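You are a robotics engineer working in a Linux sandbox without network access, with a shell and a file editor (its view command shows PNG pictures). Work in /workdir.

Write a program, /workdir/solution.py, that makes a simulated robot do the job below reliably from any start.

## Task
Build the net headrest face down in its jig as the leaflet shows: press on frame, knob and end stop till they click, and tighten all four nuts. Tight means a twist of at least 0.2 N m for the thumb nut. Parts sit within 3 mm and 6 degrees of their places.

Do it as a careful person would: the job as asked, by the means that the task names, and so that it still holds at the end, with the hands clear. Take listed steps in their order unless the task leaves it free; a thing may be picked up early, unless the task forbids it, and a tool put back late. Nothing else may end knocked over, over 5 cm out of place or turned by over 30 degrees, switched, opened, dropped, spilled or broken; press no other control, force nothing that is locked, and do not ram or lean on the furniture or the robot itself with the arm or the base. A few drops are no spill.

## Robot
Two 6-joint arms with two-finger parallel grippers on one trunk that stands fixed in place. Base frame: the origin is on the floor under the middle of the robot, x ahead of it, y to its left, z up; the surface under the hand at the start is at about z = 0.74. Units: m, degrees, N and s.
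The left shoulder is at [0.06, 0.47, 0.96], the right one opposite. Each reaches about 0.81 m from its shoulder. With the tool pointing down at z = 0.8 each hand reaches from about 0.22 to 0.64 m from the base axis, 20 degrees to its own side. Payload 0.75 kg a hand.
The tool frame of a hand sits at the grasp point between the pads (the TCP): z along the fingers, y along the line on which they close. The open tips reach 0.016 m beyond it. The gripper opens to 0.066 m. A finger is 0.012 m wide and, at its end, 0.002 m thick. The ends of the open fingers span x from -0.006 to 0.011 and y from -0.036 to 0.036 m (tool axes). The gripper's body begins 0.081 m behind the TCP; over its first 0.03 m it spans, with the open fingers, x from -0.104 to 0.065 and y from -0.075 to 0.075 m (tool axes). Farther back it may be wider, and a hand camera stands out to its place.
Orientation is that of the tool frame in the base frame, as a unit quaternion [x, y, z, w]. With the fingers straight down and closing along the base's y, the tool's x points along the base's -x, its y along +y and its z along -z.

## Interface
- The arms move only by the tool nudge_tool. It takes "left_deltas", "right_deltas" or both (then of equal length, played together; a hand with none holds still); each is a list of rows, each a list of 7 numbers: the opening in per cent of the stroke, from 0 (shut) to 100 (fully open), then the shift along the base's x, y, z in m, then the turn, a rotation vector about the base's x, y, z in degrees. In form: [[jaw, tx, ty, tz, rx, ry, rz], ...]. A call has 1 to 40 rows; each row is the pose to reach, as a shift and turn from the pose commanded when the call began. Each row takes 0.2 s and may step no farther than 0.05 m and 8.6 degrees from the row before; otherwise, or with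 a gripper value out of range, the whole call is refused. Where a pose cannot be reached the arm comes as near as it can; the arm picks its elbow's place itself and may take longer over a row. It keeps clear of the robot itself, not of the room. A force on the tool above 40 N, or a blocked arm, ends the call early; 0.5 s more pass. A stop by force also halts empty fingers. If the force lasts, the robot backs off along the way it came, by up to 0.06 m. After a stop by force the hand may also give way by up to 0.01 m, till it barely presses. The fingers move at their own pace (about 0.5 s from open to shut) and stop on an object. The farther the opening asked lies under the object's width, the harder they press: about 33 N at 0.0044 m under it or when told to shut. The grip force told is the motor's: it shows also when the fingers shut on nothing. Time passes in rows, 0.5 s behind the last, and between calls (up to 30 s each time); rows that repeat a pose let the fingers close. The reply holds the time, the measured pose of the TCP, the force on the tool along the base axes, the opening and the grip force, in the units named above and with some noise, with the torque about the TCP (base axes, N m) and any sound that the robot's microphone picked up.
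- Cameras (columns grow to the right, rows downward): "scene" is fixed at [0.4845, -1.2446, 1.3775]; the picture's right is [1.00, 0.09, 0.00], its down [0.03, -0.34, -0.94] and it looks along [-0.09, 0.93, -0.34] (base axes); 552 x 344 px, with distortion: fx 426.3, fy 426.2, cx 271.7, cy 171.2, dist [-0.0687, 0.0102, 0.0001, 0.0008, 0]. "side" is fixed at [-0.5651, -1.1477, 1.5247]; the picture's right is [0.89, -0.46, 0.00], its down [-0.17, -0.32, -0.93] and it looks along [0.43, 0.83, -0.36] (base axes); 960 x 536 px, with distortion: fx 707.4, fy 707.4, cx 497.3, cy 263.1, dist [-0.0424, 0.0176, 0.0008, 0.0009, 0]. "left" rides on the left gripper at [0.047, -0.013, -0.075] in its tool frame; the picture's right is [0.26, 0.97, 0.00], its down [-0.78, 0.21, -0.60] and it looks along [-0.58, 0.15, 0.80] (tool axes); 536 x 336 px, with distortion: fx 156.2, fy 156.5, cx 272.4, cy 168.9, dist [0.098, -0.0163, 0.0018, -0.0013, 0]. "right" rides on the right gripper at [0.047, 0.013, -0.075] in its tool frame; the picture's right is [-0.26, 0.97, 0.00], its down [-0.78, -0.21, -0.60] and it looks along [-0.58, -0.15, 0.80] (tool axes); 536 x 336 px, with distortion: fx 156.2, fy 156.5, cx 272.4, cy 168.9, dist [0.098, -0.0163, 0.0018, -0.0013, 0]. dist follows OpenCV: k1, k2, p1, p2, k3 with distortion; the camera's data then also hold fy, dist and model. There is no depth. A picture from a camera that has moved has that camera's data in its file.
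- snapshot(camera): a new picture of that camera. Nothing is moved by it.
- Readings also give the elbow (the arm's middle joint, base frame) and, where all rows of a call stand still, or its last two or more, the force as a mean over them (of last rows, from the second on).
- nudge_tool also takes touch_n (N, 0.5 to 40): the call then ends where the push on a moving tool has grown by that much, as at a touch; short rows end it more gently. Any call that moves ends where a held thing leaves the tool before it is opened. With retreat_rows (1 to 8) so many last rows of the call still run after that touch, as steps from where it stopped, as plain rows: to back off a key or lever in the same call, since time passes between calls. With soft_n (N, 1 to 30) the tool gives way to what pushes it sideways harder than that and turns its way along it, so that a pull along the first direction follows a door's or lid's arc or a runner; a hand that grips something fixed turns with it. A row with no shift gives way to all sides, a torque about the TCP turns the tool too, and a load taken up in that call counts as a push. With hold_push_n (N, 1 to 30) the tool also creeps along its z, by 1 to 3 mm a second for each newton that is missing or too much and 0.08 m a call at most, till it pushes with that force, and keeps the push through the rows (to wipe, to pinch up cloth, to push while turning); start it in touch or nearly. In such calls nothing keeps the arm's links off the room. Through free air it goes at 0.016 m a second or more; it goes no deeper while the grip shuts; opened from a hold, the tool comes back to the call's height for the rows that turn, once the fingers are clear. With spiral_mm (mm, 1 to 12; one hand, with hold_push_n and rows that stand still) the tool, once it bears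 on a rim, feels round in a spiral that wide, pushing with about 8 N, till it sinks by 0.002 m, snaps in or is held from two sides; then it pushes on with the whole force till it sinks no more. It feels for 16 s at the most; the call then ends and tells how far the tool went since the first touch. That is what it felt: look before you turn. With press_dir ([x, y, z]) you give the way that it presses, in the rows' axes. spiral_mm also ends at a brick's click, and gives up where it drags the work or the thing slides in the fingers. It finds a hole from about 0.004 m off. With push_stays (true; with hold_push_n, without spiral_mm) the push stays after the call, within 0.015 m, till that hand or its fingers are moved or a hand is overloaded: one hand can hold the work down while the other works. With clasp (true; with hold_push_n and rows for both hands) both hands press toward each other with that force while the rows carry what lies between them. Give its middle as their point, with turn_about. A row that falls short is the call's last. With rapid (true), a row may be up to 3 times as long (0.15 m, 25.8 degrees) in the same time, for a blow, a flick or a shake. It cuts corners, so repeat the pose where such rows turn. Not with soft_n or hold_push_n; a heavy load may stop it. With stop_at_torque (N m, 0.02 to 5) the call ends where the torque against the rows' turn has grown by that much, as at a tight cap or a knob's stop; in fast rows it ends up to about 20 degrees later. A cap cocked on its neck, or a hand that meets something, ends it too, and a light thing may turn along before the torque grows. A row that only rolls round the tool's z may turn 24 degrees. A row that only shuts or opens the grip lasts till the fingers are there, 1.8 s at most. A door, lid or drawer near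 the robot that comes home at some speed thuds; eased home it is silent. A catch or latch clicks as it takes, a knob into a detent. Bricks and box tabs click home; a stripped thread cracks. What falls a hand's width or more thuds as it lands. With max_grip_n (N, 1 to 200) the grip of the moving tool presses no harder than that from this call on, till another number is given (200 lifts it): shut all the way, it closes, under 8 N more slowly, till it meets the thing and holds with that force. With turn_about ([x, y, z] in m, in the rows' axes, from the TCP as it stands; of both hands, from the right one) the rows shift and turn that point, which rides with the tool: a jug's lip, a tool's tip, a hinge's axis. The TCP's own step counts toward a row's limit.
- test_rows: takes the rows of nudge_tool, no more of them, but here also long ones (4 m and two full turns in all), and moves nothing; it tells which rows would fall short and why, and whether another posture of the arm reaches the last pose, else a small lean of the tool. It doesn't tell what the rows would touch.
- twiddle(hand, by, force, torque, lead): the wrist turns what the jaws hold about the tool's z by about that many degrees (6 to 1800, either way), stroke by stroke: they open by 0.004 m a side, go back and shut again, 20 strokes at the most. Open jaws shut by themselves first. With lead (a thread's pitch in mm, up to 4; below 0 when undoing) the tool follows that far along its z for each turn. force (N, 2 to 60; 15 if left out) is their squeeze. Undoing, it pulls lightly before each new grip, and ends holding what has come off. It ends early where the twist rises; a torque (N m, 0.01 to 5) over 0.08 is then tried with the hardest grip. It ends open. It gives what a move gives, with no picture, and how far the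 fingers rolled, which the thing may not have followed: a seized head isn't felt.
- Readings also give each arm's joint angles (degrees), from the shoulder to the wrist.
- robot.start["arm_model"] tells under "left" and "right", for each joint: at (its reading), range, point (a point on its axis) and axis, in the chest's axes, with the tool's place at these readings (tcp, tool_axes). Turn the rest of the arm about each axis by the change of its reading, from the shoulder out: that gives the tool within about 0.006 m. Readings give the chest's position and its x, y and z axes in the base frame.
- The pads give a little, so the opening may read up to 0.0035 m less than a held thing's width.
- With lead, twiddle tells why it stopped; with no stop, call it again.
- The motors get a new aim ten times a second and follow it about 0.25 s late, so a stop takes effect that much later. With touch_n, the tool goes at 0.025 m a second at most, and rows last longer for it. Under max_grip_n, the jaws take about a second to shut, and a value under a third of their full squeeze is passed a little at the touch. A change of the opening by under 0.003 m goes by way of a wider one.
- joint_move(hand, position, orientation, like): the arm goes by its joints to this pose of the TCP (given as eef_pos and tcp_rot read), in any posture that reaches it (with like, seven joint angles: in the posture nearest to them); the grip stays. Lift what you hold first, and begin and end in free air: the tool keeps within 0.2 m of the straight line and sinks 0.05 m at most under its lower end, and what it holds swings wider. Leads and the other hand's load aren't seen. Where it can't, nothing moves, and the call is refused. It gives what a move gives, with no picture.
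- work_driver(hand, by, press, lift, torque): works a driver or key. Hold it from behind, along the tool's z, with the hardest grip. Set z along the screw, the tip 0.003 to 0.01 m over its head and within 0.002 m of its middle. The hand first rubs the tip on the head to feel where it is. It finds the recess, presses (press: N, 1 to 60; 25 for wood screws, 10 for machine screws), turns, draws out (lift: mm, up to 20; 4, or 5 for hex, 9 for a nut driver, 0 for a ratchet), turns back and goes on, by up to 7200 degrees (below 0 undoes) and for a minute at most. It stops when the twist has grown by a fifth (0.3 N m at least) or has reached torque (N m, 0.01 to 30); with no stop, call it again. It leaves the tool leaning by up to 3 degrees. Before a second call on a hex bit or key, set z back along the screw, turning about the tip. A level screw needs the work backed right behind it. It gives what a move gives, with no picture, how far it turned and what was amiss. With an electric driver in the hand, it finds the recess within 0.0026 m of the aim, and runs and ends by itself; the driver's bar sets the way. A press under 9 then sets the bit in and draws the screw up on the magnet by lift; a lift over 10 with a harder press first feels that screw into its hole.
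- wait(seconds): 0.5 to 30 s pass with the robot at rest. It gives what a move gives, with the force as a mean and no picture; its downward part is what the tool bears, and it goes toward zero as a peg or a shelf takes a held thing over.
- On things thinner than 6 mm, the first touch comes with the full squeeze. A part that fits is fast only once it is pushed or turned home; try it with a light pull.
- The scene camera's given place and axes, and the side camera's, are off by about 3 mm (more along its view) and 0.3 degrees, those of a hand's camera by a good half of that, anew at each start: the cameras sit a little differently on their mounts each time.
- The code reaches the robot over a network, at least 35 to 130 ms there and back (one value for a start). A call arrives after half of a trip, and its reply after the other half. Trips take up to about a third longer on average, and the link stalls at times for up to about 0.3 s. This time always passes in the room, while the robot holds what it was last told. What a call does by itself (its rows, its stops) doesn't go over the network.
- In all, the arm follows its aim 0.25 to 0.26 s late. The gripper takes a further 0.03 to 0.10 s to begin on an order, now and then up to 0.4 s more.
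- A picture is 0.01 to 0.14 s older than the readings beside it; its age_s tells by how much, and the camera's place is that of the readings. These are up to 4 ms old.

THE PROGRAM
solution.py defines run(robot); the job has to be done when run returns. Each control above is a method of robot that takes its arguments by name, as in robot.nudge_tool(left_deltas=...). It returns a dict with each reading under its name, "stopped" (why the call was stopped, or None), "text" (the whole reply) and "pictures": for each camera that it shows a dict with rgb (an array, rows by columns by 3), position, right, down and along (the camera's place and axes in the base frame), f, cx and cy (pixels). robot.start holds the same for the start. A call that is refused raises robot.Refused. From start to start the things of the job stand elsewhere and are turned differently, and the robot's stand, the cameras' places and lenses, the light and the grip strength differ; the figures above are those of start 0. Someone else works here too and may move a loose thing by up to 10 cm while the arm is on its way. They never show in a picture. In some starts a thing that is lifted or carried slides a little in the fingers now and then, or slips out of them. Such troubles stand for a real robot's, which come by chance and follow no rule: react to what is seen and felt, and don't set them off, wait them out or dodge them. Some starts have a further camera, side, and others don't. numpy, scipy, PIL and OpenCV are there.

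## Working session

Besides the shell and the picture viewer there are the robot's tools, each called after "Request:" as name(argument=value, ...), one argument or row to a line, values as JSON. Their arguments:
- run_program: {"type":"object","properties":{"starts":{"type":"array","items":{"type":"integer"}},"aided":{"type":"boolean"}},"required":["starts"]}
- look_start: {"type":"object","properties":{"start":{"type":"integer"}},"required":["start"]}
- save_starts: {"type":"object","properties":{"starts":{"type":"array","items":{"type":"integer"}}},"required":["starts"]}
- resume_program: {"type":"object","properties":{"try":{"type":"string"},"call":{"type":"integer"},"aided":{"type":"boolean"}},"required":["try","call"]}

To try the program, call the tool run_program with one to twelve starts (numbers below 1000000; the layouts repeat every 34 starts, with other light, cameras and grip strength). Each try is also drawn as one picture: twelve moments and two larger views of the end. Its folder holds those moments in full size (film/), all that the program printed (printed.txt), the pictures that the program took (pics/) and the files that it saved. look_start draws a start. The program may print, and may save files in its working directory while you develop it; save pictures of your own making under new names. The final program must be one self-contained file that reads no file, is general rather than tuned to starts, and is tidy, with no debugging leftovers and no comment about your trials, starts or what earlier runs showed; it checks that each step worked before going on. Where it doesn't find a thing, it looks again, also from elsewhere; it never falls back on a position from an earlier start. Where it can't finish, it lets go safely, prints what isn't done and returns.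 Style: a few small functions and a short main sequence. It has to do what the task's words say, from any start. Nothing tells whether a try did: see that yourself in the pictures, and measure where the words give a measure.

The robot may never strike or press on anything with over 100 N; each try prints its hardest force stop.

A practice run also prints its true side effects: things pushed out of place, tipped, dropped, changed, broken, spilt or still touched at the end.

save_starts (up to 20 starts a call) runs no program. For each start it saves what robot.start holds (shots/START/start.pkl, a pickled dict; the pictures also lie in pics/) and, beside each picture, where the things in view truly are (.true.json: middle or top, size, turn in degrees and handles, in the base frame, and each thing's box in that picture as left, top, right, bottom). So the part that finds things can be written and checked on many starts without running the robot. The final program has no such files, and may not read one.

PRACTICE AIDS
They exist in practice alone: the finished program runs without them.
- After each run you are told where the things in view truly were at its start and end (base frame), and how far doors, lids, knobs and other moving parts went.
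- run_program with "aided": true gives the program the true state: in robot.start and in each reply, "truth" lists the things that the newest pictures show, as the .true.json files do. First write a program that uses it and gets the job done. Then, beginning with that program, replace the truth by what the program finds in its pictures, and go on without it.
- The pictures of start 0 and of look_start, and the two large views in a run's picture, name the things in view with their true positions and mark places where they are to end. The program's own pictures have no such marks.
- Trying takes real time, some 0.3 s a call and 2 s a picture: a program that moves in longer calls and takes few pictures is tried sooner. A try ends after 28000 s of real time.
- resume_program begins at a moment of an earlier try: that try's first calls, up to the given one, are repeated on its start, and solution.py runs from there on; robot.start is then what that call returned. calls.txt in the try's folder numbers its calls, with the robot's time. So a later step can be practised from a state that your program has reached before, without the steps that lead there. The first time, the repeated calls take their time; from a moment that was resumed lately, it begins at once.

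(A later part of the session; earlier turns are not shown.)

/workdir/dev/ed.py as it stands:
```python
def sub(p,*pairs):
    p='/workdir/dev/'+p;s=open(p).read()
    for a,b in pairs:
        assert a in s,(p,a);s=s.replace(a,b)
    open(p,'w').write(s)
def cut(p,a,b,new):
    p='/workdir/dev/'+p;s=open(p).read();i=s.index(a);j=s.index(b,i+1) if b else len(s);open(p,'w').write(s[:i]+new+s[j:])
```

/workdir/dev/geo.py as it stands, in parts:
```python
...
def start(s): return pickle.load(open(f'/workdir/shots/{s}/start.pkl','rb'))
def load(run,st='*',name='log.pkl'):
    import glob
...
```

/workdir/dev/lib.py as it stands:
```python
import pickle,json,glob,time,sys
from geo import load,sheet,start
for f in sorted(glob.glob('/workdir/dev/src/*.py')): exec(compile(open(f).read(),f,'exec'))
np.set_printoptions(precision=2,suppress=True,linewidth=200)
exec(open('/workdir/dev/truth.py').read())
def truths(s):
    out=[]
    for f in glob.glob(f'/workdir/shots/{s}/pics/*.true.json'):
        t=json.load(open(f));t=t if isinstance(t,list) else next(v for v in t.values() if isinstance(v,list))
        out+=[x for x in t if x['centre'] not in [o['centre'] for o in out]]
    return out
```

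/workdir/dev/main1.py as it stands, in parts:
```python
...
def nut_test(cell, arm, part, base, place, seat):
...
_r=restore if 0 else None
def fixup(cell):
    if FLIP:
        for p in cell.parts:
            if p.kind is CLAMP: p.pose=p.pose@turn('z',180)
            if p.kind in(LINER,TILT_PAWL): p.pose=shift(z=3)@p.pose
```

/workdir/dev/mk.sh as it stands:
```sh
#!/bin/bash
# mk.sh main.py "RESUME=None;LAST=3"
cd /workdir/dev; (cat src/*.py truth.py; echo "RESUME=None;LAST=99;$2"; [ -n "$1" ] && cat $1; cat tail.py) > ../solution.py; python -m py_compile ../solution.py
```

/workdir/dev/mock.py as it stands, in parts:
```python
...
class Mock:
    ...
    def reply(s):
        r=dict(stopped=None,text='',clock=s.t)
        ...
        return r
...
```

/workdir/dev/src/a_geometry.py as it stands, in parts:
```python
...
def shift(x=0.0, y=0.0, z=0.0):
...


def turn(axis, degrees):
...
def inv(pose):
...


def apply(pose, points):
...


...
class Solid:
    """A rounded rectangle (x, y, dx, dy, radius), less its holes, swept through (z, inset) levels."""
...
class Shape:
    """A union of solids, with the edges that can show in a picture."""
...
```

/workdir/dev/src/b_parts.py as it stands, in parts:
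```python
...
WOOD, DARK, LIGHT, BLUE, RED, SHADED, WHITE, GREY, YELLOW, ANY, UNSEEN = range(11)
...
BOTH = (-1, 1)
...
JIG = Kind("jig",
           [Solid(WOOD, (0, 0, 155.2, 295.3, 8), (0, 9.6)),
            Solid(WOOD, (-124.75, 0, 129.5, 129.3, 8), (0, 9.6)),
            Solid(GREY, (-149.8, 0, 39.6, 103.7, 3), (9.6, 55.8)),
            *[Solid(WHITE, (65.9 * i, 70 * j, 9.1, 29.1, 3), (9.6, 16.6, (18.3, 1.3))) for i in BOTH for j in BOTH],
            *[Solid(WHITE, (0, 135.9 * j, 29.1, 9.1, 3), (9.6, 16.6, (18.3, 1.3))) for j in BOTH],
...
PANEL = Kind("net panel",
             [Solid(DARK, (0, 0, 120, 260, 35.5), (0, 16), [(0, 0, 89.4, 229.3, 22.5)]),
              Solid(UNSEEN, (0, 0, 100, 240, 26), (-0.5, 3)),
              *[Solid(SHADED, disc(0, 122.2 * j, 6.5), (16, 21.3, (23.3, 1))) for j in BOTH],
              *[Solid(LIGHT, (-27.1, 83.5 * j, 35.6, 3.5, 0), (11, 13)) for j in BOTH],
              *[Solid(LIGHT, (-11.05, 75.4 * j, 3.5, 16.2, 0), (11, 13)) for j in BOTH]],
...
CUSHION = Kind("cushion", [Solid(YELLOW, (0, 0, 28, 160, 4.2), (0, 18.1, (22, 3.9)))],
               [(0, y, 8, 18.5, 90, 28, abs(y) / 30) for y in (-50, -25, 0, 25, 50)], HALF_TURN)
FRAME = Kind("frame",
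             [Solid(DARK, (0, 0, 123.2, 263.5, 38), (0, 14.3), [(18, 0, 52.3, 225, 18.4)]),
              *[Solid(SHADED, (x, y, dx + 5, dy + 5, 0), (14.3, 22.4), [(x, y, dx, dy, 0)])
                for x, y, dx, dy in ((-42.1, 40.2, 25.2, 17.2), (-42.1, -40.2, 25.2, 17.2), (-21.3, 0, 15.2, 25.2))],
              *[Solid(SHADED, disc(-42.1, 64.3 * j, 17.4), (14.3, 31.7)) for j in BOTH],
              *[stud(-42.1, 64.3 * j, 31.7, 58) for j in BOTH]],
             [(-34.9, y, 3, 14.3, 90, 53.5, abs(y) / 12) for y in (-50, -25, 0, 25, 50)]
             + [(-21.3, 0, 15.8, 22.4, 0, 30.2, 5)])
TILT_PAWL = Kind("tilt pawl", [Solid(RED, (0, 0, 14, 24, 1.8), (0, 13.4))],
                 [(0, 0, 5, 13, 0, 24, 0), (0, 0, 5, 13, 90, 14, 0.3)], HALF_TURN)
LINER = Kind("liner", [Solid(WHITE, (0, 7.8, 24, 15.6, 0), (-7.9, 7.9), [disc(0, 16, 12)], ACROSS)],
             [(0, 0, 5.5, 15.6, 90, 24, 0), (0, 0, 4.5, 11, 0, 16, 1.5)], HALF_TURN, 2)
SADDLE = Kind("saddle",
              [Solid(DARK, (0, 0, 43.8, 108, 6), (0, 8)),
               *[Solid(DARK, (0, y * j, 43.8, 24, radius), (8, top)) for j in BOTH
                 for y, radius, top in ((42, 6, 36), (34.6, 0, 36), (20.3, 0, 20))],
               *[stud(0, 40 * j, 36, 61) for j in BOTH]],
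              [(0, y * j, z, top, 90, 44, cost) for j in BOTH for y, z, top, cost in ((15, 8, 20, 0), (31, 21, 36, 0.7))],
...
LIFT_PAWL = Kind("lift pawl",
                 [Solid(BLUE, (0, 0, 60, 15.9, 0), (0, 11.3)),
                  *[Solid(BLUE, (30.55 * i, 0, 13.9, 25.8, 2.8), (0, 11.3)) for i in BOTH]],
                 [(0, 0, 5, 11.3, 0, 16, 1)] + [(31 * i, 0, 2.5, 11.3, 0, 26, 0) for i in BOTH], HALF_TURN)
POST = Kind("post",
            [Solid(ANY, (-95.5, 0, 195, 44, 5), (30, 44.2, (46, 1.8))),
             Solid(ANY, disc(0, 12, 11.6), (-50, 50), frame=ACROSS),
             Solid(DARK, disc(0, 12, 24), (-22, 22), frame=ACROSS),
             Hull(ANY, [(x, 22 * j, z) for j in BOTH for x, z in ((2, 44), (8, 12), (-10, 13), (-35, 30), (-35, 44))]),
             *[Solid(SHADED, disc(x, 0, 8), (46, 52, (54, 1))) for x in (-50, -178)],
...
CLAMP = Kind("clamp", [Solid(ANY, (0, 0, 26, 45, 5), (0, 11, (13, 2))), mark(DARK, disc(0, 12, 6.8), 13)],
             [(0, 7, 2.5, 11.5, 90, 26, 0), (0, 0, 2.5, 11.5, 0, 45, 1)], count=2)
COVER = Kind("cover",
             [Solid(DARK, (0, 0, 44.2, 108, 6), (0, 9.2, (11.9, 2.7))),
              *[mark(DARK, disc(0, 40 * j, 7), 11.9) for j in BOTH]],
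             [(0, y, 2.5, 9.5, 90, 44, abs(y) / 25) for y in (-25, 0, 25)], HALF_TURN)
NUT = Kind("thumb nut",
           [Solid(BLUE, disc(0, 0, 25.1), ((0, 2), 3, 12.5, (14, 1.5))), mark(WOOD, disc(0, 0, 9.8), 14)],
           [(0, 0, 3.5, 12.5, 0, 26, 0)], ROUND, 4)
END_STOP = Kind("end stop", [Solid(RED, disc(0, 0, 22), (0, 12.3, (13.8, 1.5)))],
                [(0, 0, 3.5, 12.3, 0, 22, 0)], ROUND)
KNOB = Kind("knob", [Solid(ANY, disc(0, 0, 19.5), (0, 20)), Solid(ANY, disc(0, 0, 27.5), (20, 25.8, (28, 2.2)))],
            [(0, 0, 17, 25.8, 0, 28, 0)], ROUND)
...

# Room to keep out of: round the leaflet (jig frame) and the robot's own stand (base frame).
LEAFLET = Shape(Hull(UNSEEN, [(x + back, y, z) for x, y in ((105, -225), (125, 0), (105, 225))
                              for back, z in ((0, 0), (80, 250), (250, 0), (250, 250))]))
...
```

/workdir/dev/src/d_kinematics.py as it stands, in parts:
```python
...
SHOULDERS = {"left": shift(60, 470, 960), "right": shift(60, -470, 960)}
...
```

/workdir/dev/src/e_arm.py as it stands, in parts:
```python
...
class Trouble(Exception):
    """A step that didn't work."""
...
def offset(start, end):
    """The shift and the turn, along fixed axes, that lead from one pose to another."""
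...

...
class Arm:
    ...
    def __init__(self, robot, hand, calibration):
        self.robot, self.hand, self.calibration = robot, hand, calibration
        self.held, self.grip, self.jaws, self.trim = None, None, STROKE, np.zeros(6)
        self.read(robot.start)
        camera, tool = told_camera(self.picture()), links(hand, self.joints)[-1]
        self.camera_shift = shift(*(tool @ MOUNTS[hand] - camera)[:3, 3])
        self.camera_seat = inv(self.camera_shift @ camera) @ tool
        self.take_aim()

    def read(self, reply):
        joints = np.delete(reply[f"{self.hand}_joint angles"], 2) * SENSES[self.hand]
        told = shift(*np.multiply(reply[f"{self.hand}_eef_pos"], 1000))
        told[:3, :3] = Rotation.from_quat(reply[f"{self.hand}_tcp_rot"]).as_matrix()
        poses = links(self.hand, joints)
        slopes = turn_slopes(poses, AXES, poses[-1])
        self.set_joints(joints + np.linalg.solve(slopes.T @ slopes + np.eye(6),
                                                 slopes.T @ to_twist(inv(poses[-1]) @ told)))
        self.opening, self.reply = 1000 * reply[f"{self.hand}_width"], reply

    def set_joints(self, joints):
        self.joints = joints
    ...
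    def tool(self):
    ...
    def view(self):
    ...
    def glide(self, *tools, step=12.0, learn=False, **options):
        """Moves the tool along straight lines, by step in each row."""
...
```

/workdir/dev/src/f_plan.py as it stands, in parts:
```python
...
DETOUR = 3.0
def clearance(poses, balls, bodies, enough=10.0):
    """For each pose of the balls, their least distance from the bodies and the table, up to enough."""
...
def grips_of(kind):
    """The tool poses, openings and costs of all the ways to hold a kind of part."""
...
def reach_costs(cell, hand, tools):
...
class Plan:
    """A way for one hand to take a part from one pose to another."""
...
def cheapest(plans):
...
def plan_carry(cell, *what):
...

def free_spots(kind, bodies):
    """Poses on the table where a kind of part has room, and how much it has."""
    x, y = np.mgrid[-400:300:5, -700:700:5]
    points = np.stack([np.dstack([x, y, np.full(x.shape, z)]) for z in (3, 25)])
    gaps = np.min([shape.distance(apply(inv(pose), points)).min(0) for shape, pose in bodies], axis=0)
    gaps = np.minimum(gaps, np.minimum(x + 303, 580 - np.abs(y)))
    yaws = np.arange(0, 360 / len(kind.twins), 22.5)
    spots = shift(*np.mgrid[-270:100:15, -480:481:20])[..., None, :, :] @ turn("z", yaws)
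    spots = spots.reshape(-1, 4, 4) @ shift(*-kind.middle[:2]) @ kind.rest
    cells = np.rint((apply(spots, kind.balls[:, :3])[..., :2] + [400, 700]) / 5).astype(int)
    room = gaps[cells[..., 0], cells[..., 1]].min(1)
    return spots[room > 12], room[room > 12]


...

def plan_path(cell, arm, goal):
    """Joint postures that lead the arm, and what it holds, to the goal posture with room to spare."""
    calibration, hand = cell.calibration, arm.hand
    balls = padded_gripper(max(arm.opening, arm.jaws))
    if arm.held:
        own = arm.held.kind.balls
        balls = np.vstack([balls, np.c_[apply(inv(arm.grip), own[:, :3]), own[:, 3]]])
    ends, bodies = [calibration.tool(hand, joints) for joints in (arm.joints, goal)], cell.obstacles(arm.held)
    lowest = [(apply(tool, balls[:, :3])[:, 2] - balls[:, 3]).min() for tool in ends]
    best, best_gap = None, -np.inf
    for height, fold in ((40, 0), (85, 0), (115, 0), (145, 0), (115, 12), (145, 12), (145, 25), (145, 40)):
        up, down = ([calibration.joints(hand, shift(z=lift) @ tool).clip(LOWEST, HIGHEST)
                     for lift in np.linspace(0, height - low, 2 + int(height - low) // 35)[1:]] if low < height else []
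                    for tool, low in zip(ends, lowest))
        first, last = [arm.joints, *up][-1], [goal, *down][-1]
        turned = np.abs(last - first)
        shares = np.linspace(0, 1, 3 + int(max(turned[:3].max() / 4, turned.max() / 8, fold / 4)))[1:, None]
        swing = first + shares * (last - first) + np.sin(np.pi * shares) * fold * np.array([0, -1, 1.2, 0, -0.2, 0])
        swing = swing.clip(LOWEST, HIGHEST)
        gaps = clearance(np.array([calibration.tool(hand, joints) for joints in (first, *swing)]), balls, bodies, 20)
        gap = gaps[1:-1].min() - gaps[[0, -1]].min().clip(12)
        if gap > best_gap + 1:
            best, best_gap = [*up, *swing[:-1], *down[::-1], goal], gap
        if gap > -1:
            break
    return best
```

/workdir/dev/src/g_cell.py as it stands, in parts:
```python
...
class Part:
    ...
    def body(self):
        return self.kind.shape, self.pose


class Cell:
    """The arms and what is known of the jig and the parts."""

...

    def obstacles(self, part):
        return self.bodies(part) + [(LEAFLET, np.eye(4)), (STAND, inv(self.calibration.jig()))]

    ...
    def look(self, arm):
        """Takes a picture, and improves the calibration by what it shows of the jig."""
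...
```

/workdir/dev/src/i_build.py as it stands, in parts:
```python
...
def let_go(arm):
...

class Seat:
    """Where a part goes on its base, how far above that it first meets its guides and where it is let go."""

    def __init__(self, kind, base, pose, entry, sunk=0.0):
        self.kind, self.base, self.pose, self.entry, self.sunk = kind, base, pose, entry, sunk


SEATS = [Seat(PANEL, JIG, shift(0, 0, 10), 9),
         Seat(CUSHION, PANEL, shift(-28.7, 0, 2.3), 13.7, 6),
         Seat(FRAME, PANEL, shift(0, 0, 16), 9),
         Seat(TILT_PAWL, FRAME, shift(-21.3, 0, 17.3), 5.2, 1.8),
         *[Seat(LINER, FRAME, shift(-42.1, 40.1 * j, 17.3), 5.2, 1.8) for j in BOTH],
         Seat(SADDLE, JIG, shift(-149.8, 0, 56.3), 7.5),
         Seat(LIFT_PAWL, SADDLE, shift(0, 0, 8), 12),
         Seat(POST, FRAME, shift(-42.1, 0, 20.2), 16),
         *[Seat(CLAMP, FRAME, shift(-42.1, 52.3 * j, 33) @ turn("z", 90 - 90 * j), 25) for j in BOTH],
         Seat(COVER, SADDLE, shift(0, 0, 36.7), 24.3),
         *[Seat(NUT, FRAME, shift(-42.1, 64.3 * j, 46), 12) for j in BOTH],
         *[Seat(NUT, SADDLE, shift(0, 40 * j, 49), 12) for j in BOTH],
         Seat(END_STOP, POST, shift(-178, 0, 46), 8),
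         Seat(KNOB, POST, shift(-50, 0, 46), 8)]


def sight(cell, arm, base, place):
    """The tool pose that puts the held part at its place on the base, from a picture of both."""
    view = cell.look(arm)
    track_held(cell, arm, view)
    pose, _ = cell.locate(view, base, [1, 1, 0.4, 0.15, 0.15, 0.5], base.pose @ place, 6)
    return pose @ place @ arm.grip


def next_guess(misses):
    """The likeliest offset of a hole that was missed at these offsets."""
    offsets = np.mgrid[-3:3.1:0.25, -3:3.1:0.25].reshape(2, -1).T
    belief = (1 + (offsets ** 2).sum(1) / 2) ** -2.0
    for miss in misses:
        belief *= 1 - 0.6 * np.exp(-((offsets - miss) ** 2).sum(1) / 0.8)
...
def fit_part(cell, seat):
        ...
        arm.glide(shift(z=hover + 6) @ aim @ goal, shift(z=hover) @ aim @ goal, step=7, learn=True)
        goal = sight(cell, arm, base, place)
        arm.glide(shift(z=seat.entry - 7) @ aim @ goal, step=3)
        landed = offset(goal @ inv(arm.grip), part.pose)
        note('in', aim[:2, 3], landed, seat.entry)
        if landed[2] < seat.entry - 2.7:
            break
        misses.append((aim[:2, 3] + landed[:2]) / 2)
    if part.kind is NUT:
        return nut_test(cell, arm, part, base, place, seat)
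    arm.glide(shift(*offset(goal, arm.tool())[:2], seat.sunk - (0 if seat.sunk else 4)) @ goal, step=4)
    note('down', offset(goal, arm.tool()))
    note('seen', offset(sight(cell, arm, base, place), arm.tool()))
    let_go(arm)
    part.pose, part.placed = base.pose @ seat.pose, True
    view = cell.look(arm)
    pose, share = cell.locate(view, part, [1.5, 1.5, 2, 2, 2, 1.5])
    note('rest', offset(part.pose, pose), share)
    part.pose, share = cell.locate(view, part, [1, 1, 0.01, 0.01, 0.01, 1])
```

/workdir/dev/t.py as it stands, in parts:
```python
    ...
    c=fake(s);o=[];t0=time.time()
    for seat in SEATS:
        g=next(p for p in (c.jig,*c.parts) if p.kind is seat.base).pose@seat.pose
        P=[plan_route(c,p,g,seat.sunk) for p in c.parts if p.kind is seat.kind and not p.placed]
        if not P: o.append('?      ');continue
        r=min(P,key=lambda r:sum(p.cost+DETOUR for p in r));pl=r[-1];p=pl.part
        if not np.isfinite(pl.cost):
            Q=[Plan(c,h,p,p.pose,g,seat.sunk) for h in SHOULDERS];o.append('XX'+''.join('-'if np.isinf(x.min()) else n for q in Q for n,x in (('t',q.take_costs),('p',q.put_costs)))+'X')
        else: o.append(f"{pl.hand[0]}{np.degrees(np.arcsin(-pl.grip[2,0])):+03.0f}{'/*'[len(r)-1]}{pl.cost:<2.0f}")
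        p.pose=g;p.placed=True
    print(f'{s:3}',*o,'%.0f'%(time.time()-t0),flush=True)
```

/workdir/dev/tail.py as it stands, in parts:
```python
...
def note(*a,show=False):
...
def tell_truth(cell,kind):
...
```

```bash
cd /workdir/dev; sed -n '14,200p' ../runs/019_start16/notes.txt | cut -c1-330; ls ../runs/019_start16
```

```text
359 655s in [0.0 0.0] [-0.7 1.1 5.6 0.4 0.2 0.2] 12
360 655s held [-1.5 0.2 -0.1 -0.1 -0.0 0.0] 0.60 [-1.7 0.2 0.2 0.0 1.7 0.1] 0.62
363 660s strokes 3.81 left 15 [0.3 0.1 -1.0]
367 674s turn 24.30 [-0.9 -0.0 -0.9] 14 [0.7 0.9 -1.4 0.4 -0.0 0.4] [-0.1, -0.33, 0.08] [-11.8, 11.4, 0.6] 32.50
370 682s [(77.0, 11.0, 0)]
372 691s turn 24.30 [-0.1 0.2 -0.4] 14 [0.1 -0.2 -1.3 0.3 0.0 0.2] [-0.18, -0.36, 0.09] [-11.8, 11.4, -0.2] 33.30
375 699s [(77.0, -129.0, 0)]
377 707s turn 24.80 [0.8 0.2 0.6] 14 [-0.5 -0.4 0.0 0.2 -0.0 0.3] [-0.03, -0.1, 0.0] [-6.2, 7.0, 0.0] 33.40
380 715s [(77.0, 91.0, 0)]
382 724s turn 24.30 [0.2 0.1 0.6] 14 [0.6 0.3 -0.2 0.0 0.1 0.2] [-0.16, -0.4, 0.07] [-11.4, 10.1, 0.1] 33.40
385 732s [(76.0, -48.0, 0)]
387 740s turn 24.30 [0.2 -0.1 -0.9] 14 [0.5 0.5 -1.4 0.3 0.1 0.3] [0.06, 0.09, -0.03] [-2.7, 2.8, 1.1] 33.20
390 748s [(76.0, 171.0, 0)]
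392 757s turn 24.80 [0.7 0.2 0.3] 14 [-0.4 0.3 -0.5 0.1 0.1 -0.1] [-0.12, -0.39, 0.09] [-10.6, 11.0, -0.5] 33.30
395 765s [(75.0, 31.0, 0)]
397 774s turn 24.30 [-1.1 0.5 -0.3] 14 [0.9 0.9 -1.1 0.1 0.2 0.3] [0.27, 0.11, 0.01] [0.8, -0.8, 2.8] 33.10
400 782s [(75.0, -107.0, 0)]
402 790s turn 24.60 [0.2 0.6 -1.0] 14 [-0.2 0.5 -1.6 0.2 0.1 0.3] [-0.13, -0.14, 0.09] [-11.5, 10.3, 0.1] 33.10
405 798s [(75.0, 112.0, 0)]
407 806s turn 24.80 [1.0 -0.1 0.8] 14 [0.4 0.5 0.1 0.1 0.1 0.3] [-0.18, -0.4, 0.13] [-11.8, 10.9, 0.5] 33.20
410 814s [(74.0, -25.0, 0)]
412 823s turn 24.20 [0.8 0.2 0.4] 14 [-0.3 0.2 -0.1 0.1 0.0 -0.1] [-0.19, -0.4, 0.11] [-12.3, 11.4, 0.0] 33.00
415 831s [(74.0, -165.0, 0)]
417 839s turn 24.60 [-0.2 0.2 0.1] 14 [0.4 0.5 -0.6 0.1 0.1 0.6] [-0.01, -0.05, 0.05] [-6.5, 5.5, 0.3] 32.80
420 847s [(73.0, 55.0, 0)]
422 855s turn 24.60 [-0.6 -0.1 0.3] 14 [0.4 0.6 -0.1 0.3 0.1 0.3] [-0.01, -0.03, -0.01] [-3.5, 3.8, 1.6] 33.00
425 864s [(73.0, -84.0, 0)]
427 872s turn 24.20 [-1.4 -0.1 -0.7] 14 [1.1 1.4 -1.3 0.3 0.0 -0.1] [-0.18, -0.41, 0.11] [-11.6, 11.4, -0.4] 32.70
430 880s [(73.0, 136.0, 0)]
432 888s turn 24.80 [-0.3 -0.1 0.5] 14 [0.5 0.3 0.2 0.0 -0.1 0.6] [0.12, 0.02, 0.0] [-3.8, 3.6, 2.3] 32.90
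435 897s [(72.0, -4.0, 0)]
437 905s turn 24.60 [-0.2 0.5 -0.1] 14 [-0.0 0.3 -0.8 0.2 0.0 0.3] [-0.17, -0.18, 0.06] [-8.8, 8.7, 1.0] 32.70
440 913s [(72.0, -142.0, 0)]
442 920s REPLY nudge_tool stopped in row 23 (left hand): the torque grew by the amount asked; the commanded pose is now the measured one | stopped in row 23 (left hand): the torque grew by the amount asked; the commanded pose is now the measured one
443 921s turn 24.30 [1.1 0.2 1.0] 11 [0.3 0.1 0.4 -0.1 0.4 3.7] [-0.32, -0.28, 0.01] [-2.6, 2.2, -0.1] 33.10
446 928s [(72.0, 111.0, 0)]
448 931s REPLY nudge_tool stopped in row 5 (left hand): the torque grew by the amount asked; the commanded pose is now the measured one | stopped in row 5 (left hand): the torque grew by the amount asked; the commanded pose is now the measured one
449 932s turn 24.80 [-0.5 0.6 -0.3] 1 [0.4 2.3 0.8 -0.4 0.4 -4.9] [0.08, -0.22, 0.0] [-2.0, 3.0, -0.6] 32.80
452 935s [(72.0, 111.0, 0)]
454 939s REPLY nudge_tool stopped in row 7 (left hand): the torque grew by the amount asked; the commanded pose is now the measured one | stopped in row 7 (left hand): the torque grew by the amount asked; the commanded pose is now the measured one
455 940s turn 24.80 [0.0 0.5 -0.1] 2 [0.8 2.4 0.8 -0.7 0.7 -4.3] [0.3, -0.17, 0.15] [-0.5, 0.5, 0.2] 32.80
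458 944s [(72.0, 105.0, 0)]
460 954s REPLY nudge_tool stopped in row 29 (left hand): the held thing left the tool; the commanded pose is now the measured one | stopped in row 29 (left hand): the held thing left the tool; the commanded pose is now the measured one
461 955s turn 24.60 [1.1 0.2 -0.1] 13 [13.2 13.6 -3.1 0.7 0.0 -3.8] [-0.2, -0.13, 0.03] [-0.4, 0.1, 0.1] 23.10
464 963s [(72.0, 103.0, 0)]
466 973s turn 24.60 [0.3 0.3 -0.3] 14 [-0.5 -0.6 -0.8 0.2 0.2 0.7] [-0.09, -0.19, 0.14] [-11.8, 11.6, 0.0] 33.20
469 981s [(72.0, 101.0, 0)]
471 991s turn 24.50 [-0.5 0.4 -0.9] 14 [-0.3 -0.4 -0.8 0.1 0.5 1.0] [-0.08, -0.18, 0.16] [-10.6, 10.0, -0.2] 32.80
474 1000s [(72.0, 100.0, 0)]
476 1010s turn 24.50 [0.9 0.0 1.0] 14 [-0.6 -1.2 0.3 0.3 0.4 1.2] [-0.06, -0.23, 0.2] [-11.9, 10.8, 1.6] 33.10
479 1018s [(72.0, 99.0, 0)]
481 1028s turn 24.30 [0.0 0.7 -0.0] 14 [-0.3 -0.3 -0.7 0.3 0.5 1.1] [-0.09, -0.31, 0.22] [-11.5, 11.2, -0.4] 33.50
484 1036s [(72.0, 97.0, 0)]
486 1046s turn 24.30 [-0.8 0.2 -0.0] 14 [-0.3 -0.1 0.1 0.2 0.3 1.1] [-0.12, -0.25, 0.21] [-10.7, 10.2, 0.4] 32.90
489 1055s [(72.0, 96.0, 0)]
489 1055s [{'name': 'thumb nut', 'centre': [0.437, 0.006, 0.819], 'size': [0.026, 0.026, 0.014], 'yaw': 96.0, 'tilt': 0, 'foot_top_z': [0.812, 0.826]}]
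489 1055s truth [-216.0 -237.0 7.0] -21.00 0 [0.0 14.0]
489 1055s truth [-41.0 -69.0 79.0] 186.00 0 [72.0 86.0]
489 1055s truth [-225.0 -408.0 7.0] -88.00 0 [0.0 14.0]
489 1055s == step 13 thumb nut cpu 7
489 1055s end cpu 7
calls.txt
film
film.png
log.pkl
notes.txt
pics
printed.txt
solution.py
state_338.pkl
state_489.pkl
```

```bash
cd /workdir/dev
cat > /tmp/e.py <<'EOF'
import sys;sys.path.insert(0,'/workdir/dev')
from ed import *
sub('src/e_arm.py',('''        self.opening, self.reply = 1000 * reply[f"{self.hand}_width"], reply
''','''        self.opening, self.reply = 1000 * reply[f"{self.hand}_width"], reply
        self.clicks += "snap" in reply["text"]
'''),('''STROKE, np.zeros(6)
''','''STROKE, np.zeros(6)
        self.clicks = 0
'''))
sub('src/i_build.py',('''    if part.kind is NUT:
        return nut_test(cell, arm, part, base, place, seat)
''','''    if part.kind in (KNOB, END_STOP):
        return press_test(cell, arm, part, base, place, seat)
'''),('46), 12) for','46), 12, 5) for'),('49), 12) for','49), 12, 5) for'))
s=open('/workdir/dev/main1.py').read()
s+='''
def press_test(cell, arm, part, base, place, seat):
    h=arm.hand;goal=sight(cell,arm,base,place);e=offset(goal,arm.tool())
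    for z in (-2,-5,-9,-14,-20):
        arm.glide(shift(*e[:2],z)@goal,step=3);note('push',z,offset(goal,arm.tool()),arm.reply[h+'_ft_force'],arm.clicks);arm.view()
        for k in (part.kind,POST,FRAME): tell_truth(cell,k)
    let_go(arm);part.pose, part.placed = base.pose @ seat.pose, True
    cell.look(arm);tell_truth(cell,part.kind)
'''
open('/workdir/dev/main1.py','w').write(s)
sub('main1.py',("def fixup(cell):\n","def fixup(cell):\n    for a in cell.arms.values(): a.clicks=0\n"))
EOF
python /tmp/e.py; ./mk.sh main1.py "FLIP=0" && python mock.py 16 | tail -5; ./mk.sh main1.py "FLIP=0;RESUME=('019_start16',489)"
```

```text
                 for part in cell.parts if part.kind is seat.kind and not part.placed),
                key=lambda route: sum(plan.cost + DETOUR for plan in route))
ValueError: min() iterable argument is empty

mock 16 done at 607 s, cpu 26
```

Request:
resume_program(
  try="019_start16",
  call=489,
  aided=true,
)

```text
start 16: the program ran to its end; ended at 1046 s after 2 calls; force stops 1, the hardest at 40 N; side effects: head nut1 is still touched; picture: runs/020_start16/film.png
truly, at the start (base frame, m): net panel middle [0.43, 0.328, 0.751], turned 1.0 degrees; neck cushion middle [0.402, -0.224, 0.751], turned 174.0 degrees; tilt pawl middle [0.623, -0.411, 0.747], turned -80.0 degrees; collar saddle middle [0.56, -0.154, 0.77], turned -47.0 degrees; lift pawl middle [0.275, -0.4, 0.746], turned -56.0 degrees; headrest post middle [0.433, -0.325, 0.752], turned -90.0 degrees; collar cover middle [0.348, -0.117, 0.746], turned -60.0 degrees; pivot liner middle [0.214, -0.174, 0.748], turned -168.0 degrees; pivot clamp middle [0.365, 0.167, 0.746], turned 160.0 degrees; pivot liner middle [0.273, 0.082, 0.748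], turned 165.0 degrees; pivot clamp middle [0.244, 0.181, 0.746], turned 43.0 degrees; headrest frame middle [0.404, 0.533, 0.769], turned 162.0 degrees; coat knob middle [0.303, -0.023, 0.754], turned -7.0 degrees; end stop middle [0.251, -0.114, 0.747], turned 75.0 degrees; thumb nut middle [0.262, -0.162, 0.747], turned -111.0 degrees; thumb nut middle [0.243, 0.341, 0.747], turned -6.0 degrees
truly, at the end (base frame, m): net panel middle [0.48, 0.07, 0.761], turned -90.0 degrees; tilt pawl middle [0.459, 0.07, 0.79], turned 90.0 degrees; collar saddle middle [0.33, 0.071, 0.826], turned 90.0 degrees; lift pawl middle [0.332, 0.071, 0.81], turned 90.0 degrees; headrest post middle [0.348, 0.071, 0.813], turned -89.0 degrees; collar cover middle [0.331, 0.071, 0.839], turned 90.0 degrees; pivot liner middle [0.439, 0.03, 0.791], turned 91.0 degrees; pivot clamp middle [0.44, 0.121, 0.818], turned 90.0 degrees; pivot clamp middle [0.439, 0.017, 0.805], turned -91.0 degrees; headrest frame middle [0.48, 0.07, 0.795], turned -90.0 degrees; coat knob middle [0.303, -0.023, 0.754], turned -7.0 degrees; thumb nut middle [0.439, 0.006, 0.819], turned 114.0 degrees; leaflet middle [0.731, 0.092, 0.873], turned -91.0 degrees; chair leg middle [0.251, -0.75, 0.759], turned 90.0 degrees; chair leg middle [0.324, -0.753, 0.759], turned 91.0 degrees; chair leg middle [0.178, -0.753, 0.759], turned 89.0 degrees
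491 1046s )
    ~~~~~~~~~~~^^^^^^^^^^^^^^^^^^^^^^^^^^^^^^^^^^^^^^^^^^^^^^
  File "solution.py", line 939, in travel
    arm.follow(plan_path(self, arm, above) + [there], learn=True)
    ~~~~~~~~~~^^^^^^^^^^^^^^^^^^^^^^^^^^^^^^^^^^^^^^^^^^^^^^^^^^^
  File "solution.py", line 1228, in follow_
    q0,trim=s.joints,s.trim.copy();r=_follow(s,path,free,*a,**k)
                                     ~~~~~~~^^^^^^^^^^^^^^^^^^^^
  File "solution.py", line 715, in follow
    arrived = self.send([*aims[1:-1], *between(*aims[-2:], (0.55, 0.87, 1, 1))], **options)
  File "solution.py", line 706, in send
    raise Trouble(f"the {self.hand} arm was held up ({why})")
<run_path>.Trouble: the left arm was held up (None)
```

```bash
cd /workdir/dev; (python t.py "ALL[:17]" > a.txt &  python t.py "ALL[17:]" > b.txt; wait); head -1 a.txt; cat a.txt b.txt | grep -E "XX|^ +(27|31|8|0) "
```

```text
    panel   cushion frame   pawl    liner   liner   saddle  pawl    post    clamp   clamp   cover   nut     nut     nut     nut     stop    knob   
 24 l-08/0  r-40/3  l+00/0  r-32/2  r-24/1  l+08/1  r-08/0  r-16/1  r-32/3  XX-p-pX XX-p--X r-08/0  l-08/0  l-08/0  ?       ?       r-08/0  l-08/0  7
 26 l-08/0  r-24/2  l-16/0  r-16/1  r-08/0  l-08/0  r-08/0  r+08/2  r+00/0  l+16/1  XX-p-pX r-08/0  r-08/0  l-08/0  ?       ?       l+16/1  l-08/0  7
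  4 l-16/0  l-16*2  l-16/0  l-16*1  l-24/1  l-08*0  r-40/2  l+08*1  XX-pt-X l-24/1  l-16/0  r-40/2  l-16/0  l-32/1  ?       ?       r-24/0  l-08/0  9
  9 l-16/1  l-24*2  l-16/2  l-24*1  l-32/1  l-16*0  r-40/2  r-32/2  XX-pt-X r-40/2  l+08*1  r-24/1  l-24/0  l-16/0  ?       ?       r-16/0  l-08/0  9
 18 l-16/1  l-24*2  l-24/1  l-24*1  r-48/4  l-16*0  XX-p-pX r-32/2  XX-pt-X r-40*2  l-16/0  r-24/1  l-24/0  l-24/2  ?       ?       r-16/0  l-08/0  13
  0 l-24/2  r-24/2  l-32*1  r-24/1  r-08/0  l-16/1  r-08/0  r+08/1  r-08/0  r+16*2  l-16*0  r-08/0  r-24/0  l-16/0  ?       ?       r-08/0  l-16/0  20
  1 l-24/2  r-24/2  l-32/1  r-24/1  r-08/0  XX-p-pX r-08/0  r-16/1  r-08/0  r+00/0  l-16/0  r-08/0  l-32/2  r+24/2  ?       ?       r-08/0  l-16/0  11
 28 l-32/1  r+16/2  l-32/2  r-24/2  r-08/0  XX-p-pX r+00/0  r+08/1  r-08/0  r+16*1  l+40/5  r-08/0  r-08/0  l-16/0  ?       ?       r-08/0  l-16/0  8
  8 l-32/2  r-32/6  l-40/3  l-32*2  l-40/3  l-24*1  r-16/0  r+16/1  r-24*2  r-32*1  l-16*0  r-16/0  r-24/0  l-16/0  ?       ?       r-08/0  l-16/0  13
 27 l-40/10 r+24/3  l-40/11 r-16/1  r-16/0  r-32/3  r-08/0  r-16/1  r-08/0  r-16/0  l-40*3  r-08/0  r-40/2  l-32/1  ?       ?       r-08/0  l-32/1  9
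  2 l-31/13 r+32/11 XXt--pX r-40/9  r-40/3  l-31*10 r-16/1  r-16/1  r-16/3  r-32/2  l-40*7  r-16/0  r-32/1  l-32*1  ?       ?       r-08/0  l-32/1  13
  3 l-31/13 r+32/11 XXt--pX r-40/7  r-40/3  l-39/10 r-24/1  r+08/1  r-16/3  r-32*2  l-40*7  r-16/0  r-24/0  l-40/1  ?       ?       r-08/0  l-32/1  11
  7 l-31/13 r+32/11 XXt--pX r-40/7  r-40/3  r-39/12 r-24/1  r+08/1  r-16/3  r-32*2  l-40*7  r-16/0  r-24/0  l-32/1  ?       ?       r-08/0  r-24/0  11
 31 r-24/6  r+24/3  r-40*2  r-08/1  r-08/0  r+00/1  r-08/0  r-16/1  r-16/0  r+00/0  r-08/1  r-08/0  r-08/0  r-08*0  ?       ?       r-16/0  r-16/0  8
```

```bash
cd /workdir/dev; python -c "
import pickle
r=pickle.load(open('/workdir/shots/2/start.pkl','rb'))
m=r['arm_model']['left']
print(m.keys() if isinstance(m,dict) else type(m))
for j in (m['joints'] if 'joints' in m else []): print(j['at'],j['range'])
"; cat geo.py | head -40
```

```text
dict_keys(['at', 'range', 'point', 'axis', 'slides', 'tcp', 'tool_axes'])
import numpy as np, cv2, pickle, json
from scipy.spatial.transform import Rotation as Rot
np.set_printoptions(precision=4,suppress=True,linewidth=200)
def K(p): return np.array([[p['f'],0,p['cx']],[0,p.get('fy',p['f']),p['cy']],[0,0,1.]])
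def camR(p):
    R=np.array([p['right'],p['down'],p['along']],float).T
    u,_,v=np.linalg.svd(R); return u@v
def ray(p,uv):
    uv=np.array(uv,float).reshape(-1,1,2)
    n=cv2.undistortPointsIter(uv,K(p),np.array(p['dist'],float),None,None,(3,50,1e-9)).reshape(-1,2)
    d=np.c_[n,np.ones(len(n))]@camR(p).T
    return d/np.linalg.norm(d,axis=1)[:,None]
def proj(p,X):
    X=(np.array(X,float).reshape(-1,3)-p['position'])@camR(p)
    return cv2.projectPoints(X,np.zeros(3),np.zeros(3),K(p),np.array(p['dist'],float))[0].reshape(-1,2)
def onz(p,uv,z):
    d=ray(p,uv); o=np.array(p['position'])
    return o+d*((z-o[2])/d[:,2])[:,None]
def tri(obs):
    A=np.zeros((3,3));b=np.zeros(3)
    for p,uv in obs:
        d=ray(p,uv)[0];M=np.eye(3)-np.outer(d,d);A+=M;b+=M@np.array(p['position'])
    return np.linalg.solve(A,b)
def start(s): return pickle.load(open(f'/workdir/shots/{s}/start.pkl','rb'))
def load(run,st='*',name='log.pkl'):
    import glob
    return pickle.load(open(sorted(glob.glob(f'/workdir/runs/{run:03d}_start{st}/{name}'))[0],'rb'))
def snaps(L): return [next(iter(l['r']['pictures'].values())) for l in L if l['kind']=='snap']
def sheet(ims,n,name='m.png',label=True):
    ims=[np.ascontiguousarray(i).copy() for i in ims]
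    H=max(i.shape[0] for i in ims);W=max(i.shape[1] for i in ims)
    ims=[cv2.copyMakeBorder(i,0,H-i.shape[0],0,W-i.shape[1],0) for i in ims]
    if label is not False:
        for k,i in enumerate(ims): cv2.putText(i,str(k) if label is True else str(label[k]),(3,16),0,0.55,(255,0,255),1)
    while len(ims)%n: ims.append(ims[0]*0)
    cv2.imwrite('/workdir/dev/'+name,np.vstack([np.hstack(ims[i:i+n]) for i in range(0,len(ims),n)])[...,::-1])
def plane(p,o,ex,ey,w,h,res):
    u,v=np.meshgrid((np.arange(w)-w/2)*res,(np.arange(h)-h/2)*res)
    X=np.array(o)+u.reshape(-1,1)*ex+v.reshape(-1,1)*ey
    uv=proj(p,X); c=(X-p['position'])@camR(p); uv[np.hypot(c[:,0],c[:,1])>2.2*c[:,2]]=-10
```

```bash
cd /workdir/dev; python -c "
import pickle
r=pickle.load(open('/workdir/shots/2/start.pkl','rb'))
m=r['arm_model']['left'];print(m['at'],m['range'])
"; grep -h "out of reach" ../runs/*/notes.txt ../runs/*/printed.txt 2>/dev/null | cut -c1-400 | head -3
```

```text
[50.83, 10.32, 0.0, 75.89, -0.06, 94.7, 50.66] [[-175.0, 175.0], [-104.0, 70.0], [0.0, 0.0], [2.0, 178.0], [-175.0, 175.0], [-105.0, 126.0], [-175.0, 175.0]]
```

```bash
cd /workdir/dev; cat > /tmp/e.py <<'EOF'
import sys;sys.path.insert(0,'/workdir/dev')
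from ed import *
sub('src/b_parts.py',('abs(y) / 12) for y in (-50, -25, 0, 25, 50)]\n             + [(-21.3','abs(y) / 10) for y in (-85, -70, -50, -25, 0, 25, 50, 70, 85)]\n             + [(-21.3'),
('''
# Room to keep out of''','''

class Seat:
    """Where a part goes on its base, how far above that it first meets its guides and where it is let go."""

    def __init__(self, kind, base, pose, entry, sunk=0.0):
        self.kind, self.base, self.pose, self.entry, self.sunk = kind, base, pose, entry, sunk

    def place(self):
        """The part's pose in the finished headrest."""
        return self.pose if self.base is JIG else seat_of(self.base).place() @ self.pose


def seat_of(kind):
    return next(seat for seat in SEATS if seat.kind is kind)


SEATS = [Seat(PANEL, JIG, shift(0, 0, 10), 9),
         Seat(CUSHION, PANEL, shift(-28.7, 0, 2.3), 13.7, 6),
         Seat(FRAME, PANEL, shift(0, 0, 16), 9),
         Seat(TILT_PAWL, FRAME, shift(-21.3, 0, 17.3), 5.2, 1.8),
         *[Seat(LINER, FRAME, shift(-42.1, 40.1 * j, 17.3), 5.2, 1.8) for j in BOTH],
         Seat(SADDLE, JIG, shift(-149.8, 0, 56.3), 7.5),
         Seat(LIFT_PAWL, SADDLE, shift(0, 0, 8), 12),
         Seat(POST, FRAME, shift(-42.1, 0, 20.2), 16),
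         *[Seat(CLAMP, FRAME, shift(-42.1, 52.3 * j, 33) @ turn("z", 90 - 90 * j), 25) for j in BOTH],
         Seat(COVER, SADDLE, shift(0, 0, 36.7), 24.3),
         *[Seat(NUT, FRAME, shift(-42.1, 64.3 * j, 46), 12, 5) for j in BOTH],
         *[Seat(NUT, SADDLE, shift(0, 40 * j, 49), 12, 5) for j in BOTH],
         Seat(END_STOP, POST, shift(-178, 0, 46), 8),
         Seat(KNOB, POST, shift(-50, 0, 46), 8)]

# The part of the table that the post will overhang.
OVERHANG = Shape(Solid(UNSEEN, (-195, 0, 130, 130, 30), (0, 30)))

# Room to keep out of'''))
cut('src/i_build.py','class Seat:','def sight','')
cut('src/f_plan.py','def free_spots','def plan_path','''def table_spots(kind):
    """Some poses in which a kind of part could lie on the table, and the points that it would cover there."""
    x, y, yaw = np.random.default_rng(0).uniform((-280, -480, 0), (90, 480, 360), (4000, 3)).T
    spots = shift(x, y) @ turn("z", yaw) @ shift(*-kind.middle[:2]) @ kind.rest
    covered = apply(spots, kind.balls[:, :3])[..., :2]
    on_table = ((covered > (-291, -570)) & (covered < (290, 570))).all((1, 2))
    return spots[on_table], covered[on_table]


def room_beside(covered, shape, pose):
    """For each set of points on the table, their least distance from a body."""
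    x, y = np.mgrid[-300:300:5, -600:600:5]
    gaps = shape.distance(apply(inv(pose), [np.dstack([x, y, np.full(x.shape, z)]) for z in (3, 25)])).min(0)
    cells = np.rint((covered + [300, 600]) / 5).astype(int)
    return gaps[cells[..., 0], cells[..., 1]].min(1)


def spot_costs(cell, plans, spots):
    """Roughly what it costs to lay a part on each spot and to take it on from there."""
    kind = plans[0].part.kind

    def reach(hand, costs):
        some = np.argsort(costs)[:2 + 16 // len(kind.twins)]
        some = some[np.isfinite(costs[some])]
        tools = spots[:, None, None] @ (turn("z", kind.twins)[:, None] @ grips_of(kind)[0][some])
        return np.min(reach_costs(cell, hand, tools) + costs[some], axis=(1, 2), initial=np.inf)

    return (np.min([reach(plan.hand, plan.take_costs) for plan in plans], axis=0) / 3
            + np.min([reach(plan.hand, plan.put_costs) for plan in plans], axis=0))


def plan_stopover(cell, part, seat, limit=np.inf, reserved=()):
    """A carry to the free spot from which the part is best taken to its seat, if that costs less than limit."""
    plans, best = [Plan(cell, hand, part, part.pose, seat.place(), seat.sunk) for hand in SHOULDERS], None
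    spots, covered = table_spots(part.kind)
    bodies = [*cell.obstacles(part), (OVERHANG, np.eye(4)), *reserved]
    room = np.min([room_beside(covered, *body) for body in bodies], axis=0)
    spots, cramped = spots[room > 12], (1 - room[room > 12] / 35).clip(0) * 2
    guesses = spot_costs(cell, plans, spots) + cramped
    for k in np.argsort(guesses)[:8]:
        if guesses[k] + 0.5 < limit:
            first = plan_carry(cell, part, part.pose, spots[k])
            cost = first.cost / 3 + plan_carry(cell, part, spots[k], seat.place(), seat.sunk).cost + cramped[k]
            if cost < limit:
                best, limit = first, cost
    return best


def plan_clearing(cell, part, plans):
    """A carry that takes another part away from beside this one, or from a spot where it could change hands."""
    others = [other for other in cell.loose() if other is not part]
    spot = part.pose
    if min(plan.take_costs.min() for plan in plans) < np.inf:
        spots, covered = table_spots(part.kind)
        free = np.min([room_beside(covered, *body) for body in cell.obstacles(part, *others)], axis=0) > 15
        crowd = sum(room_beside(covered[free], *other.body()) < 20 for other in others)
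        spot = spots[free][np.argmin(spot_costs(cell, plans, spots[free]) + DETOUR * crowd)]
    gaps = {other: clearance(other.pose, other.kind.balls + [0, 0, 0, -40], [(part.kind.shape, spot)], 200)
            for other in others}
    moves = (plan_stopover(cell, other, seat_of(other.kind), reserved=[(part.kind.shape, spot)])
             for other in sorted(others, key=gaps.get)[:3])
    return next(filter(None, moves), None)


def plan_next(cell, seat):
    """The next carry toward filling a seat, and whether it is the last."""
    plans = {part: [Plan(cell, hand, part, part.pose, seat.place(), seat.sunk) for hand in SHOULDERS]
             for part in cell.loose() if part.kind is seat.kind}
    direct = cheapest(sum(plans.values(), []))
    limit = direct.cost - DETOUR
    if limit > min(plan.put_costs.min() for plan in plans[direct.part]):
        detours = [plan_stopover(cell, part, seat, limit) for part in plans]
        if np.isinf(limit) and not any(detours):
            detours = [plan_clearing(cell, direct.part, plans[direct.part])]
        if any(detours):
            return cheapest(filter(None, detours)), False
    if np.isinf(limit):
        raise Trouble(f"no hand gets a grip on the {seat.kind.name}")
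    return direct, True


''')
sub('src/f_plan.py',('''{other: clearance(other.pose, other.kind.balls + [0, 0, 0, -40], [(part.kind.shape, spot)], 200)
            for other in others}''','{other: other.distance(part.kind.shape, spot) for other in others}'))
sub('src/g_cell.py',('''    def obstacles(self, part):
        return self.bodies(part)''','''    def loose(self):
        return [part for part in self.parts if not part.placed]

    def obstacles(self, *without):
        return self.bodies(*without)'''),('''        return self.kind.shape, self.pose
''','''        return self.kind.shape, self.pose

    def distance(self, shape, pose):
        return shape.distance(apply(inv(pose) @ self.pose, self.kind.balls[:, :3])).min()
'''))
cut('t.py',"    for seat in SEATS:",None,'''    for seat in SEATS:
        tag=''
        if not [p for p in c.loose() if p.kind is seat.kind]: o.append('?');continue
        try:
            for k in range(7):
                pl,last=plan_next(c,seat);pl.part.pose=pl.goal
                if last: break
                tag+='*' if pl.part.kind is seat.kind else 'C'
            p=pl.part;o.append(f"{pl.hand[0]}{np.degrees(np.arcsin(-pl.grip[2,0])):+03.0f}{tag or '/'}{pl.cost:<2.0f}")
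        except Trouble:
            p=[p for p in c.loose() if p.kind is seat.kind][0]
            Q=[Plan(c,h,p,p.pose,seat.place(),seat.sunk) for h in SHOULDERS];o.append(tag+'XX'+''.join('-'if np.isinf(x.min()) else n for q in Q for n,x in (('t',q.take_costs),('p',q.put_costs)))+'X')
        p.pose=seat.place();p.placed=True
    print(f'{s:3}',*o,'%.0f'%(time.time()-t0),flush=True)
''')
EOF
python /tmp/e.py; (python t.py "[2,3,7,27,8,0]" > a.txt &  python t.py "[4,9,18,31,16,12]" > b.txt; wait); cat a.txt b.txt
```

```text
    panel   cushion frame   pawl    liner   liner   saddle  pawl    post    clamp   clamp   cover   nut     nut     nut     nut     stop    knob   
  2 l-31/13 r+32/11 l-47/14 r-40/9  r-40/3  l-39*10 r-16/1  r-16/1  r-16/3  r-32/2  l-40*7  r-16/0  r-32/1  l-32*1  ? ? r-08/0  l-32/1  10
  3 l-31/13 r+32/11 l-47/14 r-40/7  r-40/3  l-39/10 r-24/1  r+08/1  r-16/3  r-32*2  l-40*7  r-16/0  r-24/0  l-40/1  ? ? r-08/0  l-32/1  9
  7 l-31/13 r+32/11 l-47*14 r-40/7  r-40/3  r-39/12 r-24/1  r+08/1  r-16/3  r-32*2  l-40*7  r-16/0  r-24/0  l-32/1  ? ? r-08/0  r-24/0  11
 27 l-40/10 r+24/3  l-40/11 r-16/1  r-16/0  r-32/3  r-08/0  r-16/1  r-08/0  r-16/0  l-40*3  r-08/0  r-40/2  l-32/1  ? ? r-08/0  l-32/1  6
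  8 l-32/2  r-32/6  l-40/3  l-32*2  l-40/3  l-24*1  r-16/0  r+16/1  r-24*2  r-32*1  l-16*0  r-16/0  r-24/0  l-16/0  ? ? r-08/0  l-16/0  14
  0 l-24/2  r-24/2  l-32*1  r-24/1  r-08/0  l-16/1  r-08/0  r+08/1  r-08/0  r-08*0  l-16*0  r-08/0  r-24/0  l-16/0  ? ? r-08/0  l-16/0  11
    panel   cushion frame   pawl    liner   liner   saddle  pawl    post    clamp   clamp   cover   nut     nut     nut     nut     stop    knob   
  4 l-16/0  l-24*2  l-16/0  l-16*1  l-24/1  l-08*0  r-40/2  l+08*1  l-08C*1  l-24/1  l-16/0  r-40/2  l-16/0  l-32/1  ? ? r-24/0  l-08/0  14
  9 l-16/1  l-24*2  l-16/2  l-24*1  l-32/1  l-16*0  r-40/2  r-32/2  l-24CC*3  r-40/2  l-16*0  r-24/1  l-24/0  l-16/0  ? ? r-16/0  l-08/0  15
 18 l-16/1  r+47/14 l-24/1  l-24*1  r-48/4  l-16*0  r-08CCCCCCC0  l+00*1  ? l-24/3  l-16/1  r-32/3  l-24/0  l-24/1  ? ? XX--t-X l-08/0  19
 31 r-24/6  r+24/3  r-40*2  r-08/1  r-08/0  r+00/1  r-08/0  r-16/1  r-16/0  r+00/0  r-08/1  r-08/0  r-08/0  r-08*0  ? ? r-16/0  r-16/0  11
 16 l-08/0  r-32/3  l-08/0  r-32/3  r-24/1  l+00/1  r-08/1  r-16/1  r-32/3  l-08*0  l-40/2  r-08/0  l-08/0  l-32/1  ? ? r-08/0  r-16/0  10
 12 l-08/1  r-40*4  l-08/0  l-16*1  l-16/0  l-08*0  r-16/0  r-16/2  l-16*1  l-16/1  l-08/0  r-16/0  r-24/0  l-24/1  ? ? r-08/0  l+00/0  11
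```

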